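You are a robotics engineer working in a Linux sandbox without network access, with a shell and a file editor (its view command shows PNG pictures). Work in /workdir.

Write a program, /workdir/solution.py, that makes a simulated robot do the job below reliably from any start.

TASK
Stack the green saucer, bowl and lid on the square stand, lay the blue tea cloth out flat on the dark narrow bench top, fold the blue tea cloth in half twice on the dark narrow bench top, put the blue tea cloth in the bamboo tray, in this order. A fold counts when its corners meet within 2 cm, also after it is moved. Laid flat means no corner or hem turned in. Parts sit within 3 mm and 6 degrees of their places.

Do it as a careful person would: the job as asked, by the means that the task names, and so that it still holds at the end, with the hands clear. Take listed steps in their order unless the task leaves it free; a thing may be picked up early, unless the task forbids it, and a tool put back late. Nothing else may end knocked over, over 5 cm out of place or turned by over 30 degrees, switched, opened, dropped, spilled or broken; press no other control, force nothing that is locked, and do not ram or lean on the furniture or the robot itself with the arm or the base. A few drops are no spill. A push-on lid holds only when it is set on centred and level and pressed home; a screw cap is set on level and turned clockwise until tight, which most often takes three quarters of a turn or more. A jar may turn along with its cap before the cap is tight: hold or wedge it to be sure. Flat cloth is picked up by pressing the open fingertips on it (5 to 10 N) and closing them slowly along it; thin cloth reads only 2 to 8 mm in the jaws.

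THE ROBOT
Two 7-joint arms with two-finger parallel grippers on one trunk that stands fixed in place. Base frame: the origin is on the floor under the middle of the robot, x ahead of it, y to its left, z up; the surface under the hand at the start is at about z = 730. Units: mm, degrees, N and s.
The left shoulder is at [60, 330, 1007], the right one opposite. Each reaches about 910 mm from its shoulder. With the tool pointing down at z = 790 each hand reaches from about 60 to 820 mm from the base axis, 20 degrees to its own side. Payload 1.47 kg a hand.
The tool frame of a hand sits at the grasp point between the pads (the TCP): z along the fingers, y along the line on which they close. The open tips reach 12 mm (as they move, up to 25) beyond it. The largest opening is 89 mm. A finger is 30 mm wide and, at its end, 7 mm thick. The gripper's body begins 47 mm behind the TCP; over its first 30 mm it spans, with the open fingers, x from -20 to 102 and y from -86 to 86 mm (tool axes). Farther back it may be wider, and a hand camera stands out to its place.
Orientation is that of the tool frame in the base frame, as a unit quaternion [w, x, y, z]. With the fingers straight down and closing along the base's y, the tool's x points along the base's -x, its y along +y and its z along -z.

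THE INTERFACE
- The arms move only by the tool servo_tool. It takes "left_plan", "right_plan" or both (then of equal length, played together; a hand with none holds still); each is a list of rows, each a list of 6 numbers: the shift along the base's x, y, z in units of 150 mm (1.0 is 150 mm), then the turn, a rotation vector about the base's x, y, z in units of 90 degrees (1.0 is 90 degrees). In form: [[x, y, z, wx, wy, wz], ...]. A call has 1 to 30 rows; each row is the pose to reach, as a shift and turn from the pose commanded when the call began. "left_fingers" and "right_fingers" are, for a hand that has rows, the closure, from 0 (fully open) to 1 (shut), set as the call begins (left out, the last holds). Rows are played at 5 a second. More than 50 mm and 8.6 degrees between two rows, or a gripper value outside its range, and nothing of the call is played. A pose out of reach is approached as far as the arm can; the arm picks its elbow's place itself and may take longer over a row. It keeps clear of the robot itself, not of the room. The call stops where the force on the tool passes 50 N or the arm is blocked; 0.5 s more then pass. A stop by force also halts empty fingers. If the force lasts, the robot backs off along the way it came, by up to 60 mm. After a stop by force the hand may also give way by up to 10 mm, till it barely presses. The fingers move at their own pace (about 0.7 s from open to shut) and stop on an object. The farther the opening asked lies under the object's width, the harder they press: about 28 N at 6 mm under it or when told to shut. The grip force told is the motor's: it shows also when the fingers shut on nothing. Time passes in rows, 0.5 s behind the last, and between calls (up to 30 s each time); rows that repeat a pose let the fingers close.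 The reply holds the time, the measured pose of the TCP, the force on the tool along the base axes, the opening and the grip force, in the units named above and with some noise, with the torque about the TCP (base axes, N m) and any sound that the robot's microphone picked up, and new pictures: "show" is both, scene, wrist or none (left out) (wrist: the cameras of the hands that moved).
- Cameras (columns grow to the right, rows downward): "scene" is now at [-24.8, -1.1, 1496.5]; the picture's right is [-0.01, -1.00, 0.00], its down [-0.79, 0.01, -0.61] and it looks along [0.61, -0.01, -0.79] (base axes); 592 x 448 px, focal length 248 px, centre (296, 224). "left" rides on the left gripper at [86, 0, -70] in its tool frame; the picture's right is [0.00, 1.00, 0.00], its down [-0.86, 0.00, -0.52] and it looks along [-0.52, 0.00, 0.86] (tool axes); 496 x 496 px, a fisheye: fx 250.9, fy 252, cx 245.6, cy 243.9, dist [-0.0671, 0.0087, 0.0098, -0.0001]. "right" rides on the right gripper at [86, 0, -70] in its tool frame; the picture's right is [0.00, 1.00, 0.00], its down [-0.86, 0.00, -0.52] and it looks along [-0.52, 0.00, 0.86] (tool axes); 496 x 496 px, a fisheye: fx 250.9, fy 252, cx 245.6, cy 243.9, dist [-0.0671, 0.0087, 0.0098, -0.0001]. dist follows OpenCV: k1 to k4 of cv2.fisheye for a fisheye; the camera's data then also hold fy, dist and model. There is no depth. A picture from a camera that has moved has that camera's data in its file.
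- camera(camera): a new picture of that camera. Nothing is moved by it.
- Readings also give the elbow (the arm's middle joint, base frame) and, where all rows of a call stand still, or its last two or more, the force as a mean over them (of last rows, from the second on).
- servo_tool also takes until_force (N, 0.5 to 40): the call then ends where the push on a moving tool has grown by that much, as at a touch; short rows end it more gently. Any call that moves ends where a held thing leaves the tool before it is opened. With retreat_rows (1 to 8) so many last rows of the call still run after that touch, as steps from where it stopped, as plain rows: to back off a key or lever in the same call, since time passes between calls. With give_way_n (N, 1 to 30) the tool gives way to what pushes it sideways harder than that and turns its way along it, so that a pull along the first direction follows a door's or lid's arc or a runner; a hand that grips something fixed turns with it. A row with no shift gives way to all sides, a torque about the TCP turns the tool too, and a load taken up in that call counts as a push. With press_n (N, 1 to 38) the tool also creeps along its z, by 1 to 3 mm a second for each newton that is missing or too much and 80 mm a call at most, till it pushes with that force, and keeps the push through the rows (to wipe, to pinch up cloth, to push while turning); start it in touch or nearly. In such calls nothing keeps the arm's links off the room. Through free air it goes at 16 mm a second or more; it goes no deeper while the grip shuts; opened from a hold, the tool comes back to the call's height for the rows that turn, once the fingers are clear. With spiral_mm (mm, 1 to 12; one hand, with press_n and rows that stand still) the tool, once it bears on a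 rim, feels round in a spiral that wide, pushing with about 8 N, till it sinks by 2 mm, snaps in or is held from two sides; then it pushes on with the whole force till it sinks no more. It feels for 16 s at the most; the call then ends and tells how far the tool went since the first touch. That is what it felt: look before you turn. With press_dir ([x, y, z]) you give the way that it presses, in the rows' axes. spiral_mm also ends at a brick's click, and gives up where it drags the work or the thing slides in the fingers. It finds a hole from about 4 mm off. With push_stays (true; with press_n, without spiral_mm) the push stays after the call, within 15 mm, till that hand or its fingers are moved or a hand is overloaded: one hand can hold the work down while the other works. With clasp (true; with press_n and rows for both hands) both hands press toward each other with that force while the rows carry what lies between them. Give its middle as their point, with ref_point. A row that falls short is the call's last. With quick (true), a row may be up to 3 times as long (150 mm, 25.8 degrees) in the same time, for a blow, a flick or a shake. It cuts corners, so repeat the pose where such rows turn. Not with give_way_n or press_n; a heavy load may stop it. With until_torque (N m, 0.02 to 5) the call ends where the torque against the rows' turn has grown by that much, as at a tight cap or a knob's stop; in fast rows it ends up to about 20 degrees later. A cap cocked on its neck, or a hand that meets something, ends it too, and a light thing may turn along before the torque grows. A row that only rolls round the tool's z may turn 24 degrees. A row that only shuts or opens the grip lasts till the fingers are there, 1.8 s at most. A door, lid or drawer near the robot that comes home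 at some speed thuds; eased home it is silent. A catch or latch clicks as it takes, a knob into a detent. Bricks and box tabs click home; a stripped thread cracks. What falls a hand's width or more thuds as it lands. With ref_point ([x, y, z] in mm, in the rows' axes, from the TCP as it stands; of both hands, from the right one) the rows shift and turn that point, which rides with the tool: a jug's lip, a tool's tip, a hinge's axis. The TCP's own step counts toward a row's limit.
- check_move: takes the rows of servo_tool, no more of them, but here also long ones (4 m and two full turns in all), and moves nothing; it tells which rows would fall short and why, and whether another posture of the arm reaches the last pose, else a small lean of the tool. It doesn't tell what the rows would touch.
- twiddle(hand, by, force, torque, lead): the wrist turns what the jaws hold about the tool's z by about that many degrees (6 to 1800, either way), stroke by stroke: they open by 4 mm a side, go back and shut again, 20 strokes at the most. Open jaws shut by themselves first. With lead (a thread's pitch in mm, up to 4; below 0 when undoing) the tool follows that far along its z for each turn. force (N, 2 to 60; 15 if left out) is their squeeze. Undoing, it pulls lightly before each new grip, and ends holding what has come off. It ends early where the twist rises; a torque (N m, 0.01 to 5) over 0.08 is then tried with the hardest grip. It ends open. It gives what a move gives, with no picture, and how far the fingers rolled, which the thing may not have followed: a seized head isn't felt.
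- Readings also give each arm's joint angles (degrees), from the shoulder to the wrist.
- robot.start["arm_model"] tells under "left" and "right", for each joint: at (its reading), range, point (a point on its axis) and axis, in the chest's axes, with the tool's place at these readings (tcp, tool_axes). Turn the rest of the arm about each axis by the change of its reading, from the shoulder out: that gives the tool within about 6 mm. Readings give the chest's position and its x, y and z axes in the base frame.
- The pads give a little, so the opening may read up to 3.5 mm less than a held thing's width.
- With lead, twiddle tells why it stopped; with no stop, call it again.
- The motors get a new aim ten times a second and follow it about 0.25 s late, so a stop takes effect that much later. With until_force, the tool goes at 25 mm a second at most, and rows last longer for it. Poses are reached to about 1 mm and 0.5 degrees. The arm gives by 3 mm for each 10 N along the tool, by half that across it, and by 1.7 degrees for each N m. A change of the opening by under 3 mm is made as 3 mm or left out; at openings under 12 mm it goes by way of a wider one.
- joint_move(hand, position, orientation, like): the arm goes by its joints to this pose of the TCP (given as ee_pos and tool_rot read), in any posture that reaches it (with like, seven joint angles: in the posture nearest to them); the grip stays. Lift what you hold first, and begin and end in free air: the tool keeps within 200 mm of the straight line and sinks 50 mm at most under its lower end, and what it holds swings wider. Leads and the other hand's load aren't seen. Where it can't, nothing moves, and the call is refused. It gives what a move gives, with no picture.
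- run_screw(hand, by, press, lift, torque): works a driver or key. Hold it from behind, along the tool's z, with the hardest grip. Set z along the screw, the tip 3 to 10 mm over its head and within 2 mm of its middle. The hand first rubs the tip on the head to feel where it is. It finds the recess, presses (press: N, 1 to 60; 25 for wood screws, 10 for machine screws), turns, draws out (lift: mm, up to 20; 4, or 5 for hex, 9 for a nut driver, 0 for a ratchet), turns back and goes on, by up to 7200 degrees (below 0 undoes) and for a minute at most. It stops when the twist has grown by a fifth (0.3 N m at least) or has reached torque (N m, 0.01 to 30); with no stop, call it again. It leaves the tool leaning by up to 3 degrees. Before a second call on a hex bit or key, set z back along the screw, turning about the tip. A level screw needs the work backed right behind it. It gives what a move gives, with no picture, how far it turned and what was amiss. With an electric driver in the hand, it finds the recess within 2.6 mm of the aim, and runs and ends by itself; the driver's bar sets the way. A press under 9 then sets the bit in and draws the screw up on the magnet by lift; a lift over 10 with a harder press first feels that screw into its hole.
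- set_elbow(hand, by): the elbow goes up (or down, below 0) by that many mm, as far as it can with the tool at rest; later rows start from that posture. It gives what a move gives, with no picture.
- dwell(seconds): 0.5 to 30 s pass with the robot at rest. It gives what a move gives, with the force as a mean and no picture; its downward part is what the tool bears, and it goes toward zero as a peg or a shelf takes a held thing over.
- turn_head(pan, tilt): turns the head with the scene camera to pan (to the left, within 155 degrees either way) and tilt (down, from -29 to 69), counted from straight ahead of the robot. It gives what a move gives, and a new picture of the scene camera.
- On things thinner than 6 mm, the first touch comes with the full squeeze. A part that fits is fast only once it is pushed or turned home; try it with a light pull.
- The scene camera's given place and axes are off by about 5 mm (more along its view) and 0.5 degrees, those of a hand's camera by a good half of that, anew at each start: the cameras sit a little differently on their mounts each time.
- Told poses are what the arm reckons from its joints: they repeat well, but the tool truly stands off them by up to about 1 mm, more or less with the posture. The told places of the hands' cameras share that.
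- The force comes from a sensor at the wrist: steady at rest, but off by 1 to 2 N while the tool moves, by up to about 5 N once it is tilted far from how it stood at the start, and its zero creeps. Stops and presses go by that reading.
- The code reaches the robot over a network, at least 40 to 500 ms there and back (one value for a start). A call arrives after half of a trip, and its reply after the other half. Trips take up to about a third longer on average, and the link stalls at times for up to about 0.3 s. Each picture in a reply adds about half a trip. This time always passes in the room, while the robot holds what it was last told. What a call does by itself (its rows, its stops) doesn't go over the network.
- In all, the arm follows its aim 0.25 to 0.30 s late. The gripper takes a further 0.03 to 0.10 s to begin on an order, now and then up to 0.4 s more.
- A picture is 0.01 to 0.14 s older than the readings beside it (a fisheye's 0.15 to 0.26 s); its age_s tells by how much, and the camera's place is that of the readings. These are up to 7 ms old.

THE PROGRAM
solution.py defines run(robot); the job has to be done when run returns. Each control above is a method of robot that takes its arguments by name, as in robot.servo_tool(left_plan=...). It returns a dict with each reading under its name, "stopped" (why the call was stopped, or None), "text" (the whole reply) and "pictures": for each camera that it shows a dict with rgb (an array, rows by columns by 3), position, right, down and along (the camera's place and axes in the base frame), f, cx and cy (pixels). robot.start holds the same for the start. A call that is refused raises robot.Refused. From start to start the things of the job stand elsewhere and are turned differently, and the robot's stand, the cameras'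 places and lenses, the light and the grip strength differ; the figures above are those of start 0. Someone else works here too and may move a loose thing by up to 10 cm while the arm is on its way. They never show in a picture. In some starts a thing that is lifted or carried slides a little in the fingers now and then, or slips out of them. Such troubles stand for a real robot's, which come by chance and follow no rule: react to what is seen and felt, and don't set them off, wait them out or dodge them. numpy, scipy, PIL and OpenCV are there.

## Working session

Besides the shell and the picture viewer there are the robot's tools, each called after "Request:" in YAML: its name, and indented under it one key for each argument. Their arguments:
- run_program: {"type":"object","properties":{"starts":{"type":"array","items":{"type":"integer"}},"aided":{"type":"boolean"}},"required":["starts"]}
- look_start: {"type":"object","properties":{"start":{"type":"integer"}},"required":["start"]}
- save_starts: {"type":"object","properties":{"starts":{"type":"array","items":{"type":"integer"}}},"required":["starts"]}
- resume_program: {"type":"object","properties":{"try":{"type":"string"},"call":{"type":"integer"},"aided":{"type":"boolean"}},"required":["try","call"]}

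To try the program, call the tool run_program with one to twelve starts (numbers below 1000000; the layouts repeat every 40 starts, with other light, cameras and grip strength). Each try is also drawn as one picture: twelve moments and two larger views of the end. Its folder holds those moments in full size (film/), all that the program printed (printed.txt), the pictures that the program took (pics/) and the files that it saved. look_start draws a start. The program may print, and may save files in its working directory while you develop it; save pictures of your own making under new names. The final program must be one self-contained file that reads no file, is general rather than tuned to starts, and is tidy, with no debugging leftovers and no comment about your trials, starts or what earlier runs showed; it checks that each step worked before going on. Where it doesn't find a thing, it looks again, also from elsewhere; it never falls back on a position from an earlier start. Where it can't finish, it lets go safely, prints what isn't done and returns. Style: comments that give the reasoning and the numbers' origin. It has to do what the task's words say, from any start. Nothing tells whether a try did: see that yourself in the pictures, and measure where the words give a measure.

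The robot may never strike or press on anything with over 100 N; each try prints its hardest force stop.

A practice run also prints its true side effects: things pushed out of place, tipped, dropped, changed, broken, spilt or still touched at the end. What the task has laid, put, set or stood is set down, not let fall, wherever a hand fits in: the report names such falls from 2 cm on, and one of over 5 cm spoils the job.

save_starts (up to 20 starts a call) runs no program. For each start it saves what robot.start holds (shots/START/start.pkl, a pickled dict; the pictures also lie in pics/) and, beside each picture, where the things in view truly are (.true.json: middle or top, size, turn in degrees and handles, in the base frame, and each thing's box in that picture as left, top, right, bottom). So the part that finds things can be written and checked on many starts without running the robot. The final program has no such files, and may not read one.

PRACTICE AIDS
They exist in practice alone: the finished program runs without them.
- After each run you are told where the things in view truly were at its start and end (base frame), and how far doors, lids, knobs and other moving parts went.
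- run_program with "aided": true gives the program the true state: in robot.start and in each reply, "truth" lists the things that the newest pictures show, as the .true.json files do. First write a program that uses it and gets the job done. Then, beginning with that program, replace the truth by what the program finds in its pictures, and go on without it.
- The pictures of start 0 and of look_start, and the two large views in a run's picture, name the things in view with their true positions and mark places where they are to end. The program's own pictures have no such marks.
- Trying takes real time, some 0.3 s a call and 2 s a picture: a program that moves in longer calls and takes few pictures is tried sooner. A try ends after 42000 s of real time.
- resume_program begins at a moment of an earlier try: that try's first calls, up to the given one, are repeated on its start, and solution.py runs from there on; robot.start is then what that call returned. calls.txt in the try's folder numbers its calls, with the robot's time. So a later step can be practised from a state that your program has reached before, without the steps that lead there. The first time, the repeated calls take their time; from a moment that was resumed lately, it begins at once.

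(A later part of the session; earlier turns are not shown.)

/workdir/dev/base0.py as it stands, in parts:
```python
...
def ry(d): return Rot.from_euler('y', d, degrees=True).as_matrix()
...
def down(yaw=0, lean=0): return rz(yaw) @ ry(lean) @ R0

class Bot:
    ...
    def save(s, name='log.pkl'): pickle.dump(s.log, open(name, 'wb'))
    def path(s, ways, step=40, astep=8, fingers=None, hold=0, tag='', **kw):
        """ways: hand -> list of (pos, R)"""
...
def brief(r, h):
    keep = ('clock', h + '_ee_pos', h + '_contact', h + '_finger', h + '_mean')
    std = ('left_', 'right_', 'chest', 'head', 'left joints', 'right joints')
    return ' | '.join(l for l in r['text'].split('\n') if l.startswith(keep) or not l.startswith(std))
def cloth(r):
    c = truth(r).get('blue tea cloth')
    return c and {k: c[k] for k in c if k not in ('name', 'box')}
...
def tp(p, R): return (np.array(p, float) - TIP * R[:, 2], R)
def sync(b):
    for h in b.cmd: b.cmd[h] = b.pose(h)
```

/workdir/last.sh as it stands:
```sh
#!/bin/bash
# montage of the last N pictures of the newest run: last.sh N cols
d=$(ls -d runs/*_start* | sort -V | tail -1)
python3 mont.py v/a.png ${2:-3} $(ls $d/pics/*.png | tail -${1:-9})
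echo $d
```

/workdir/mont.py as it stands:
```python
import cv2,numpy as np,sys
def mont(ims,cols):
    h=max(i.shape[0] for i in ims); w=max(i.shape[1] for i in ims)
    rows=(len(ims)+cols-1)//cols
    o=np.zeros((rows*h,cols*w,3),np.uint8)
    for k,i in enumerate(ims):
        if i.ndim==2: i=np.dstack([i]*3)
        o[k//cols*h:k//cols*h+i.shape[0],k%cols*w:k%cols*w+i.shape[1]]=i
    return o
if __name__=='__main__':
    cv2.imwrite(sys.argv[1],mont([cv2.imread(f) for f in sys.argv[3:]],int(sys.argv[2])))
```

```bash
cd /workdir && ./last.sh 9 3; grep -v corners runs/011*/printed.txt | cut -c1-220
```

```text
runs/011_start1
clock: 60.2 | left_ee_pos: [335.8, 105.7, 762.0] | left_contact_force: [0.1, -0.2, 0.2] | left_finger_gap: 34.1 | left_finger_force: 0.0
clock: 60.2 | right_ee_pos: [325.0, -109.2, 762.1] | right_contact_force: [-0.3, -0.4, 0.6] | right_finger_gap: 34.1 | right_finger_force: 0.1
clock: 62.1 | left_ee_pos: [336.6, 105.0, 755.8] | left_contact_force: [-1.3, 0.9, 7.8] | left_mean force: [-0.73, 0.43, 4.53] | left_finger_gap: 34.3 | left_finger_force: 0.8
clock: 62.1 | right_ee_pos: [326.1, -108.7, 755.9] | right_contact_force: [-1.4, 0.1, 7.7] | right_mean force: [-1.04, -0.26, 5.16] | right_finger_gap: 34.3 | right_finger_force: 1.1
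clock: 69.1 | left_ee_pos: [337.5, 101.3, 756.2] | left_contact_force: [-1.1, -6.8, 6.4] | left_mean force: [-0.92, -6.91, 6.73] | left_finger_gap: 6.8 | left_finger_force: 5.3
clock: 69.1 | right_ee_pos: [326.9, -104.2, 756.0] | right_contact_force: [-1.5, 7.5, 8.1] | right_mean force: [-1.18, 7.61, 7.16] | right_finger_gap: 2.3 | right_finger_force: 9.9
stopped  stopped in row 3 (left hand): the held thing left the tool; the commanded pose is now the measured one
clock: 71.0 | left_ee_pos: [326.3, 110.6, 762.4] | left_contact_force: [0.0, 0.0, 0.0] | left_finger_gap: 0.0 | left_finger_force: 19.1 | stopped in row 3 (left hand): the held thing left the tool; the commanded pose is 
clock: 71.0 | right_ee_pos: [315.4, -115.2, 763.4] | right_contact_force: [-0.4, -0.2, 0.0] | right_finger_gap: 2.1 | right_finger_force: 23.6 | stopped in row 3 (left hand): the held thing left the tool; the commanded p
clock: 73.4 | left_ee_pos: [231.8, 108.2, 762.4] | left_contact_force: [0.0, 0.0, 0.1] | left_finger_gap: 0.0 | left_finger_force: 19.6
clock: 73.4 | right_ee_pos: [232.1, -112.0, 761.9] | right_contact_force: [-0.1, 0.2, -0.1] | right_finger_gap: 2.1 | right_finger_force: 23.7
clock: 74.7 | left_ee_pos: [232.0, 108.6, 759.0] | left_contact_force: [0.1, -0.3, 0.3] | left_finger_gap: 0.0 | left_finger_force: 19.3
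clock: 74.7 | right_ee_pos: [232.4, -112.0, 759.5] | right_contact_force: [-0.2, 0.0, -0.2] | right_finger_gap: 2.1 | right_finger_force: 23.9
clock: 77.0 | left_ee_pos: [232.2, 152.6, 759.2] | left_contact_force: [0.0, -0.1, 0.5] | left_finger_gap: 22.1 | left_finger_force: 0.1
clock: 77.0 | right_ee_pos: [232.0, -155.8, 758.8] | right_contact_force: [0.0, 0.0, 0.4] | right_finger_gap: 22.1 | right_finger_force: 0.0
clock: 84.1 | left_ee_pos: [400.1, 169.8, 900.2] | left_contact_force: [0.2, 0.0, 0.0] | left_finger_gap: 22.1 | left_finger_force: 0.0
clock: 84.1 | right_ee_pos: [400.0, -170.1, 899.8] | right_contact_force: [-0.5, -0.1, 0.0] | right_finger_gap: 22.1 | right_finger_force: 0.0
55.51329064369202
```

View /workdir/v/a.png

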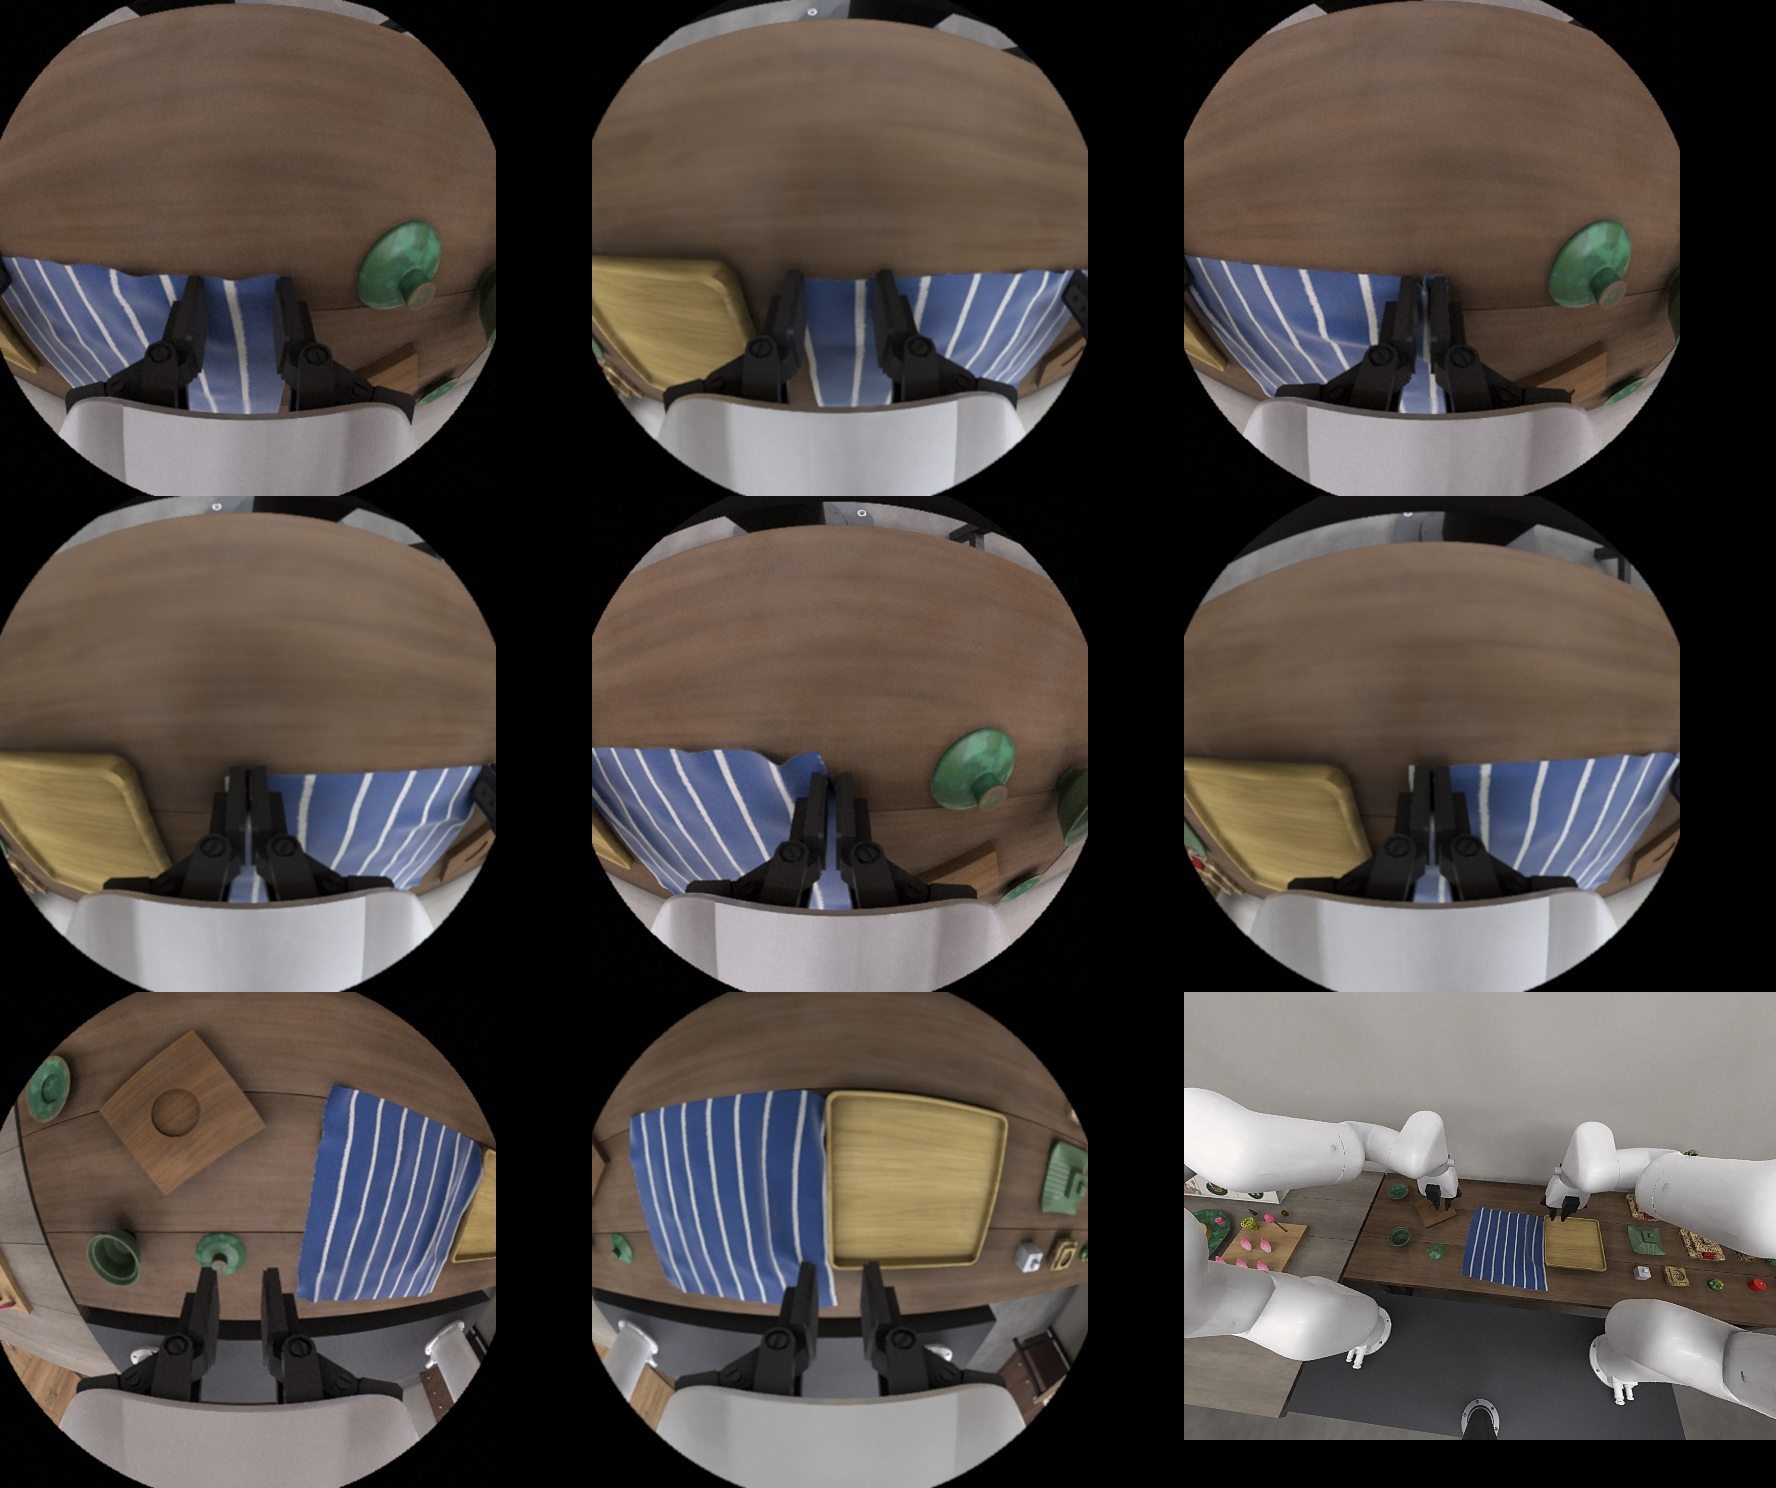

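```bash
cd /workdir && cat > dev/e8.py <<'E'
def run(robot):
    b = Bot(robot)
    t0=time.time()
    w=106
    sg={'left':1,'right':-1}
    def B(r): return brief(r,'left')+'\n'+brief(r,'right')+'\n'+str(cloth(r))
    def both(pts, **kw):
        return b.path({h: [([x, sg[h]*(w+d)+0, z], down(0)) for x,d,z in pts] for h in sg}, **kw)
    r=both([(300,0,1040),(205,0,1040)], step=25, hold=2, show='both', fingers={h:1 for h in sg}); print(B(r))
    r=both([(205,0,960)], step=25, hold=1, show='both'); print(B(r))
    r=both([(300,0,870),(400,0,790),(440,0,770),(480,0,759)], step=20, hold=1); print(B(r))
    r=both([(480,d,759) for d in (4,8,12,20,28,36,44)], fingers={'left':0.75,'right':0.75}); print(B(r))
    r=both([(480,44,800),(400,44,900)], step=35, hold=1); print(cloth(r))
    r=b.path({h:[([420,170*sg[h],900],down(sg[h]*60*k)) for k in (1,2,3)] for h in sg},astep=8.4,hold=1,show='both'); print(B(r))
    print(time.time()-t0)
    b.save()
E
cat dev/base0.py dev/e8.py > solution.py
```

```text
(no output)
```

Request:
resume_program:
  try: "006_start1"
  call: 16
  aided: true

```text
start 1: the program ran to its end; ended at 62 s after 7 calls; force stops 0; side effects: none; picture: runs/012_start1/film.png
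truly, at the start (base frame, mm): square brewing stand middle [482.0, 231.0, 737.0], turned -56.0 degrees; green saucer middle [543.0, 388.0, 739.0], turned 115.0 degrees; brewing bowl middle [338.0, 314.0, 753.0], turned 161.0 degrees; brewing bowl lid middle [320.0, 195.0, 743.0], turned -113.0 degrees; blue tea cloth middle [406.0, 15.0, 746.0], its own corners [[394.0, -30.0, 731.0], [380.0, 67.0, 732.0], [483.0, 100.0, 731.0], [424.0, -120.0, 731.0]], 35% lying open; dark narrow bench top top [424.0, -265.0, 730.0], turned -90.0 degrees; cloth tray top [400.0, -255.0, 735.0], turned -90.0 degrees; bamboo tray middle [400.0, -255.0, 739.0], turned -90.0 degrees
truly, at the end (base frame, mm): square brewing stand middle [479.0, 248.0, 737.0], turned -60.0 degrees; green saucer middle [543.0, 388.0, 739.0], turned 115.0 degrees; brewing bowl middle [338.0, 314.0, 753.0], turned 161.0 degrees; brewing bowl lid middle [320.0, 195.0, 743.0], turned -113.0 degrees; blue tea cloth middle [374.0, 3.0, 731.0], its own corners [[235.0, -135.0, 731.0], [244.0, 135.0, 731.0], [510.0, 133.0, 731.0], [505.0, -131.0, 731.0]], 97% lying open; dark narrow bench top top [424.0, -265.0, 730.0], turned -90.0 degrees; cloth tray top [397.0, -267.0, 735.0], turned -93.0 degrees; bamboo tray middle [397.0, -267.0, 739.0], turned -93.0 degrees; upper lantern storey middle [310.0, -455.0, 750.0], turned -90.0 degrees; large lantern roof middle [435.0, -500.0, 753.0], turned -90.0 degrees; finished pagoda lantern middle [578.0, -530.0, 869.0], turned -90.0 degrees; lantern floor middle [310.0, -555.0, 745.0], turned -90.0 degrees
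act_force: [0.0, -1.2, 0.2] | left_finger_gap: 2.9 | left_finger_force: 4.0
clock: 44.4 | right_ee_pos: [205.6, -106.8, 960.3] | right_contact_force: [-0.1, 1.2, -0.1] | right_finger_gap: 2.1 | right_finger_force: 23.9
{'centre': [191.0, -6.0, 824.0], 'corners': [[169.0, 110.0, 755.0], [161.0, -151.0, 714.0], [229.0, -107.0, 941.0], [223.0, 107.0, 944.0]], 'top_z': 950.0, 'own_corners': [[161.0, -151.0, 714.0], [181.0, 107.0, 698.0], [218.0, 107.0, 936.0], [212.0, -107.0, 935.0]], 'lies_open': 0.21}
clock: 50.0 | left_ee_pos: [480.1, 106.1, 759.0] | left_contact_force: [-0.4, -1.0, 1.1] | left_finger_gap: 2.9 | left_finger_force: 3.9
clock: 50.0 | right_ee_pos: [480.8, -106.2, 759.1] | right_contact_force: [-0.5, 0.7, 1.0] | right_finger_gap: 2.1 | right_finger_force: 24.5
{'centre': [374.0, 3.0, 732.0], 'corners': [[244.0, 135.0, 731.0], [235.0, -134.0, 731.0], [505.0, -106.0, 740.0], [507.0, 99.0, 738.0]], 'top_z': 749.0, 'own_corners': [[235.0, -134.0, 731.0], [244.0, 135.0, 731.0], [494.0, 106.0, 735.0], [488.0, -106.0, 734.0]], 'lies_open': 0.92}
clock: 52.3 | left_ee_pos: [479.3, 150.7, 758.8] | left_contact_force: [0.0, -0.6, 0.8] | left_finger_gap: 21.6 | left_finger_force: 0.1
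clock: 52.3 | right_ee_pos: [480.7, -150.3, 759.1] | right_contact_force: [-0.5, 0.3, 0.0] | right_finger_gap: 22.1 | right_finger_force: 0.0
{'centre': [374.0, 3.0, 731.0], 'corners': [[244.0, 135.0, 731.0], [235.0, -135.0, 731.0], [505.0, -131.0, 731.0], [510.0, 133.0, 731.0]], 'top_z': 740.0, 'own_corners': [[235.0, -135.0, 731.0], [244.0, 135.0, 731.0], [510.0, 133.0, 731.0], [505.0, -131.0, 731.0]], 'lies_open': 0.97}
{'centre': [374.0, 3.0, 731.0], 'corners': [[244.0, 135.0, 731.0], [235.0, -135.0, 731.0], [505.0, -131.0, 731.0], [510.0, 133.0, 731.0]], 'top_z': 740.0, 'own_corners': [[235.0, -135.0, 731.0], [244.0, 135.0, 731.0], [510.0, 133.0, 731.0], [505.0, -131.0, 731.0]], 'lies_open': 0.97}
clock: 61.3 | left_ee_pos: [419.6, 171.0, 900.0] | left_contact_force: [-0.1, -0.1, 0.2] | left_finger_gap: 21.6 | left_finger_force: 0.1
clock: 61.3 | right_ee_pos: [420.1, -170.3, 899.8] | right_contact_force: [-0.1, 0.0, 0.3] | right_finger_gap: 22.1 | right_finger_force: 0.0
{'centre': [374.0, 3.0, 731.0], 'corners': [[244.0, 135.0, 731.0], [235.0, -135.0, 731.0], [505.0, -131.0, 731.0], [510.0, 133.0, 731.0]], 'top_z': 740.0, 'own_corners': [[235.0, -135.0, 731.0], [244.0, 135.0, 731.0], [510.0, 133.0, 731.0], [505.0, -131.0, 731.0]], 'lies_open': 0.97}
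47.94548583030701
```

```bash
cd /workdir && ./last.sh 9 3; grep -v corners runs/012*/printed.txt | cut -c1-220
```

```text
runs/012_start1
clock: 42.0 | left_ee_pos: [204.3, 106.9, 1039.8] | left_contact_force: [0.1, -1.2, 0.0] | left_mean force: [-0.36, -1.19, 0.09] | left_finger_gap: 2.9 | left_finger_force: 4.2
clock: 42.0 | right_ee_pos: [205.4, -106.3, 1039.8] | right_contact_force: [0.1, 0.7, 0.2] | right_mean force: [-0.58, 1.02, -0.05] | right_finger_gap: 2.1 | right_finger_force: 23.7
clock: 44.4 | left_ee_pos: [204.4, 106.6, 960.0] | left_contact_force: [0.0, -1.2, 0.2] | left_finger_gap: 2.9 | left_finger_force: 4.0
clock: 44.4 | right_ee_pos: [205.6, -106.8, 960.3] | right_contact_force: [-0.1, 1.2, -0.1] | right_finger_gap: 2.1 | right_finger_force: 23.9
clock: 50.0 | left_ee_pos: [480.1, 106.1, 759.0] | left_contact_force: [-0.4, -1.0, 1.1] | left_finger_gap: 2.9 | left_finger_force: 3.9
clock: 50.0 | right_ee_pos: [480.8, -106.2, 759.1] | right_contact_force: [-0.5, 0.7, 1.0] | right_finger_gap: 2.1 | right_finger_force: 24.5
clock: 52.3 | left_ee_pos: [479.3, 150.7, 758.8] | left_contact_force: [0.0, -0.6, 0.8] | left_finger_gap: 21.6 | left_finger_force: 0.1
clock: 52.3 | right_ee_pos: [480.7, -150.3, 759.1] | right_contact_force: [-0.5, 0.3, 0.0] | right_finger_gap: 22.1 | right_finger_force: 0.0
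clock: 61.3 | left_ee_pos: [419.6, 171.0, 900.0] | left_contact_force: [-0.1, -0.1, 0.2] | left_finger_gap: 21.6 | left_finger_force: 0.1
clock: 61.3 | right_ee_pos: [420.1, -170.3, 899.8] | right_contact_force: [-0.1, 0.0, 0.3] | right_finger_gap: 22.1 | right_finger_force: 0.0
47.94548583030701
```

View /workdir/v/a.png

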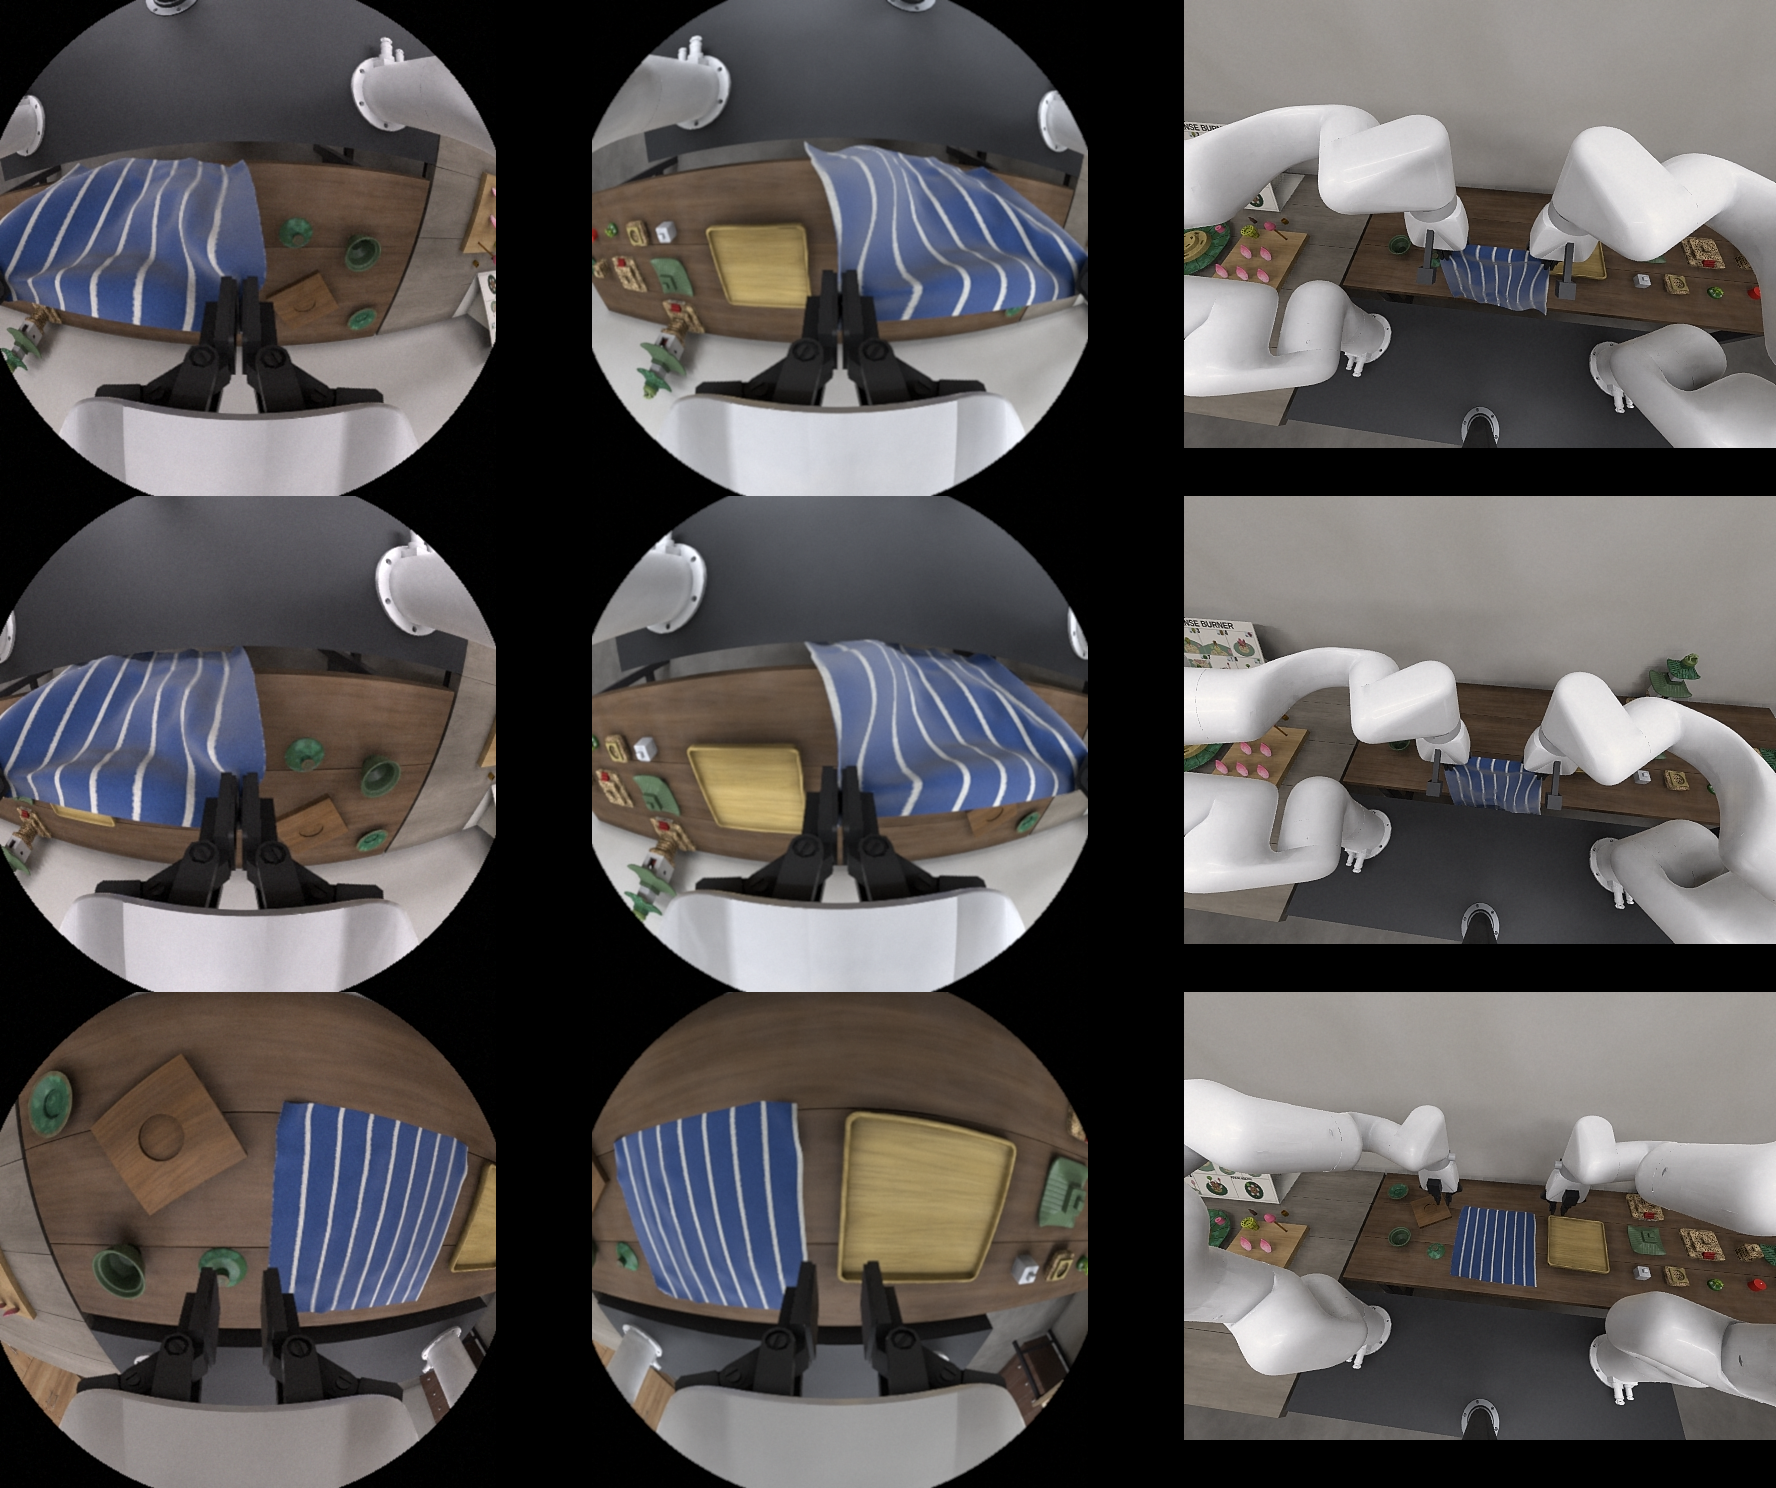

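```bash
cd /workdir && cat > dev/e9.py <<'E'
def run(robot):
    b = Bot(robot)
    t0=time.time()
    C=np.array(cloth(robot.start)['own_corners'])[:,:2]
    nr,nl,fl,fr=C
    op=34; inset=25; dx=5; lean=55
    yaw={'left':180,'right':-180}
    sg={'left':1,'right':-1}
    pick={'left':fl+[-dx,-inset],'right':fr+[-dx,inset]}
    def both(f, **kw): return b.path({h: f(h) for h in yaw}, **kw)
    def B(r): return brief(r,'left')+'\n'+brief(r,'right')+'\n'+str(cloth(r))
    r=both(lambda h:[tp([*pick[h],800],down(yaw[h])),tp([*pick[h],737],down(yaw[h]))],fingers={h:1-op/89 for h in yaw},hold=1); print(B(r))
    r=both(lambda h:[b.cmd[h]],hold=4,press_n=7,show='wrist'); print(B(r))
    r=both(lambda h:[(b.cmd[h][0]+[0,-sg[h]*19,0],None)],step=7,press_n=7); print(B(r))
    r=both(lambda h:[b.cmd[h]],hold=4,press_n=7,fingers={h:1 for h in yaw},show='wrist'); print(B(r))
    pk={h:pick[h]+[0,-sg[h]*19] for h in sg}
    r=both(lambda h:[tp([*(pk[h]+[-4,0]),750],down(yaw[h]))],step=10,hold=1,show='wrist'); print(B(r)); sync(b)
    place={'left':nl+[12,0],'right':nr+[12,0]}
    mid=(nl[1]+nr[1])/2; half=(pk['left'][1]-pk['right'][1])/2
    for h in sg: place[h][1]=mid+sg[h]*half
    def arc(h):
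        o=[]
        for t in np.linspace(0,1,12)[2:]:
            a=np.pi*t; u=(1-np.cos(a))/2
            p=pk[h]*(1-u)+place[h]*u
            o.append(tp([*p,730+22*t+90*np.sin(a)], ry(-lean*t)@down(yaw[h])))
        return o
    r=both(arc,step=25,hold=2,show='both'); print(B(r))
    r=both(lambda h:[(b.cmd[h][0]+[0,sg[h]*d,0],None) for d in (4,8,12,20,28,36,44)],fingers={h:.75 for h in yaw},show='wrist'); print(B(r))
    r=both(lambda h:[(b.cmd[h][0]+[-30,0,40],None),([330,170*sg[h],880],down(yaw[h]))],hold=1,show='both'); print(B(r))
    b.save()
    print(time.time()-t0)
E
cat dev/base0.py dev/e9.py > solution.py
```

```text
(no output)
```

Request:
resume_program:
  try: "012_start1"
  call: 23
  aided: true

```text
start 1: the program ran to its end; ended at 89 s after 8 calls; force stops 0; side effects: none; picture: runs/013_start1/film.png
truly, at the start (base frame, mm): square brewing stand middle [482.0, 231.0, 737.0], turned -56.0 degrees; green saucer middle [543.0, 388.0, 739.0], turned 115.0 degrees; brewing bowl middle [338.0, 314.0, 753.0], turned 161.0 degrees; brewing bowl lid middle [320.0, 195.0, 743.0], turned -113.0 degrees; blue tea cloth middle [406.0, 15.0, 746.0], its own corners [[394.0, -30.0, 731.0], [380.0, 67.0, 732.0], [483.0, 100.0, 731.0], [424.0, -120.0, 731.0]], 35% lying open; dark narrow bench top top [424.0, -265.0, 730.0], turned -90.0 degrees; cloth tray top [400.0, -255.0, 735.0], turned -90.0 degrees; bamboo tray middle [400.0, -255.0, 739.0], turned -90.0 degrees
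truly, at the end (base frame, mm): square brewing stand middle [479.0, 248.0, 737.0], turned -60.0 degrees; green saucer middle [543.0, 388.0, 739.0], turned 115.0 degrees; brewing bowl middle [338.0, 314.0, 753.0], turned 161.0 degrees; brewing bowl lid middle [320.0, 195.0, 743.0], turned -113.0 degrees; blue tea cloth middle [270.0, -10.0, 732.0], its own corners [[226.0, -148.0, 731.0], [240.0, 124.0, 731.0], [275.0, 97.0, 733.0], [177.0, -132.0, 708.0]], 52% lying open; dark narrow bench top top [424.0, -265.0, 730.0], turned -90.0 degrees; cloth tray top [397.0, -267.0, 735.0], turned -93.0 degrees; bamboo tray middle [397.0, -267.0, 739.0], turned -93.0 degrees; upper lantern storey middle [310.0, -455.0, 750.0], turned -90.0 degrees; large lantern roof middle [435.0, -500.0, 753.0], turned -90.0 degrees; lantern floor middle [310.0, -555.0, 745.0], turned -90.0 degrees; finished pagoda lantern middle [578.0, -530.0, 869.0], turned -90.0 degrees
 730.0]], 'top_z': 745.0, 'own_corners': [[240.0, -136.0, 731.0], [247.0, 136.0, 731.0], [512.0, 102.0, 730.0], [508.0, -97.0, 730.0]], 'lies_open': 0.9}
clock: 76.2 | left_ee_pos: [498.9, 89.8, 770.0] | left_contact_force: [-0.1, 0.0, 0.1] | left_finger_gap: 2.1 | left_finger_force: 23.7
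clock: 76.2 | right_ee_pos: [494.2, -88.2, 770.5] | right_contact_force: [-0.2, -0.2, -0.1] | right_finger_gap: 2.1 | right_finger_force: 22.9
{'centre': [374.0, 3.0, 733.0], 'corners': [[247.0, 136.0, 731.0], [239.0, -136.0, 732.0], [504.0, -88.0, 745.0], [505.0, 94.0, 731.0]], 'top_z': 758.0, 'own_corners': [[239.0, -136.0, 732.0], [247.0, 136.0, 731.0], [505.0, 94.0, 731.0], [500.0, -92.0, 733.0]], 'lies_open': 0.89}
clock: 82.5 | left_ee_pos: [235.3, 87.6, 767.0] | left_contact_force: [-0.2, -0.4, 0.7] | left_mean force: [-0.02, -0.45, 0.69] | left_finger_gap: 2.1 | left_finger_force: 24.0
clock: 82.5 | right_ee_pos: [226.7, -87.7, 766.6] | right_contact_force: [0.0, 0.2, 0.0] | right_mean force: [0.28, 0.38, 0.28] | right_finger_gap: 2.1 | right_finger_force: 23.0
{'centre': [278.0, 2.0, 736.0], 'corners': [[223.0, -131.0, 731.0], [321.0, -137.0, 744.0], [347.0, 138.0, 741.0], [245.0, 135.0, 731.0]], 'top_z': 767.0, 'own_corners': [[223.0, -131.0, 731.0], [245.0, 135.0, 731.0], [271.0, 87.0, 750.0], [260.0, -93.0, 750.0]], 'lies_open': 0.4}
clock: 85.3 | left_ee_pos: [235.2, 132.1, 766.2] | left_contact_force: [0.0, -0.5, 0.5] | left_finger_gap: 22.1 | left_finger_force: 0.0
clock: 85.3 | right_ee_pos: [227.0, -132.2, 766.9] | right_contact_force: [0.1, 0.7, 0.4] | right_finger_gap: 22.1 | right_finger_force: 0.0
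{'centre': [277.0, -11.0, 736.0], 'corners': [[220.0, -142.0, 732.0], [330.0, -149.0, 741.0], [348.0, 126.0, 732.0], [232.0, 122.0, 741.0]], 'top_z': 773.0, 'own_corners': [[227.0, -148.0, 731.0], [241.0, 125.0, 731.0], [272.0, 116.0, 738.0], [271.0, -143.0, 743.0]], 'lies_open': 0.42}
clock: 88.6 | left_ee_pos: [330.1, 170.1, 880.4] | left_contact_force: [-0.2, 0.2, 0.3] | left_finger_gap: 22.1 | left_finger_force: 0.1
clock: 88.6 | right_ee_pos: [331.2, -170.0, 880.7] | right_contact_force: [-0.3, 0.0, 0.0] | right_finger_gap: 22.1 | right_finger_force: 0.1
{'centre': [270.0, -10.0, 732.0], 'corners': [[177.0, -132.0, 708.0], [330.0, -149.0, 740.0], [347.0, 126.0, 732.0], [237.0, 122.0, 737.0]], 'top_z': 748.0, 'own_corners': [[226.0, -148.0, 731.0], [240.0, 124.0, 731.0], [275.0, 97.0, 733.0], [177.0, -132.0, 708.0]], 'lies_open': 0.52}
60.67917585372925
```

```bash
cd /workdir && ./last.sh 14 4; cat > pr.sh <<'E'
#!/bin/bash
d=$(ls -d runs/*_start* | sort -V | tail -1)
sed -E "s/'centre'.*'top_z'/top/; s/_contact_force/_F/g; s/\| (left|right)_mean force: \[[^]]*\] //g; s/_finger//g; s/\.0\b//g" $d/printed.txt | cut -c1-${1:-200}
E
chmod +x pr.sh; ./pr.sh
```

```text
runs/013_start1
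clock: 64 | left_ee_pos: [505, 107.4, 762] | left_F: [0, -0.1, 0.2] | left_gap: 33.5 | left_force: 0
clock: 64 | right_ee_pos: [500.2, -105.9, 762.2] | right_F: [-0.3, -0.1, 0.1] | right_gap: 34.1 | right_force: 0
{top: 740, 'own_corners': [[235, -135, 731], [244, 135, 731], [511, 134, 731], [505, -131, 731]], 'lies_open': 0.97}
clock: 65.9 | left_ee_pos: [505.9, 107.3, 755.7] | left_F: [-1.1, 0.1, 7.6] | left_gap: 34.1 | left_force: 0.2
clock: 65.9 | right_ee_pos: [501.6, -105.6, 755.7] | right_F: [-2, -0.9, 8.1] | right_gap: 34.3 | right_force: 0.9
{top: 740, 'own_corners': [[235, -135, 731], [244, 135, 731], [511, 135, 730], [507, -131, 730]], 'lies_open': 0.98}
clock: 67.7 | left_ee_pos: [506.8, 89.5, 756] | left_F: [-0.2, 1.5, 7.4] | left_gap: 34.1 | left_force: 0.8
clock: 67.7 | right_ee_pos: [501.9, -87.4, 755.8] | right_F: [-1.2, -1.7, 7.3] | right_gap: 34.3 | right_force: 0.6
{top: 754, 'own_corners': [[239, -136, 731], [245, 135, 731], [512, 118, 730], [507, -112, 730]], 'lies_open': 0.93}
clock: 74.4 | left_ee_pos: [506.8, 88.4, 756.1] | left_F: [-0.8, 1.6, 9.3] | left_gap: 4.4 | left_force: 2.5
clock: 74.4 | right_ee_pos: [501.8, -85.8, 755.9] | right_F: [-0.2, -0.6, 6.8] | right_gap: 2.1 | right_force: 22.7
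{top: 745, 'own_corners': [[240, -136, 731], [247, 136, 731], [512, 102, 730], [508, -97, 730]], 'lies_open': 0.9}
clock: 76.2 | left_ee_pos: [498.9, 89.8, 770] | left_F: [-0.1, 0, 0.1] | left_gap: 2.1 | left_force: 23.7
clock: 76.2 | right_ee_pos: [494.2, -88.2, 770.5] | right_F: [-0.2, -0.2, -0.1] | right_gap: 2.1 | right_force: 22.9
{top: 758, 'own_corners': [[239, -136, 732], [247, 136, 731], [505, 94, 731], [500, -92, 733]], 'lies_open': 0.89}
clock: 82.5 | left_ee_pos: [235.3, 87.6, 767] | left_F: [-0.2, -0.4, 0.7] | left_gap: 2.1 | left_force: 24
clock: 82.5 | right_ee_pos: [226.7, -87.7, 766.6] | right_F: [0, 0.2, 0] | right_gap: 2.1 | right_force: 23
{top: 767, 'own_corners': [[223, -131, 731], [245, 135, 731], [271, 87, 750], [260, -93, 750]], 'lies_open': 0.4}
clock: 85.3 | left_ee_pos: [235.2, 132.1, 766.2] | left_F: [0, -0.5, 0.5] | left_gap: 22.1 | left_force: 0
clock: 85.3 | right_ee_pos: [227, -132.2, 766.9] | right_F: [0.1, 0.7, 0.4] | right_gap: 22.1 | right_force: 0
{top: 773, 'own_corners': [[227, -148, 731], [241, 125, 731], [272, 116, 738], [271, -143, 743]], 'lies_open': 0.42}
clock: 88.6 | left_ee_pos: [330.1, 170.1, 880.4] | left_F: [-0.2, 0.2, 0.3] | left_gap: 22.1 | left_force: 0.1
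clock: 88.6 | right_ee_pos: [331.2, -170, 880.7] | right_F: [-0.3, 0, 0] | right_gap: 22.1 | right_force: 0.1
{top: 748, 'own_corners': [[226, -148, 731], [240, 124, 731], [275, 97, 733], [177, -132, 708]], 'lies_open': 0.52}
60.67917585372925
```

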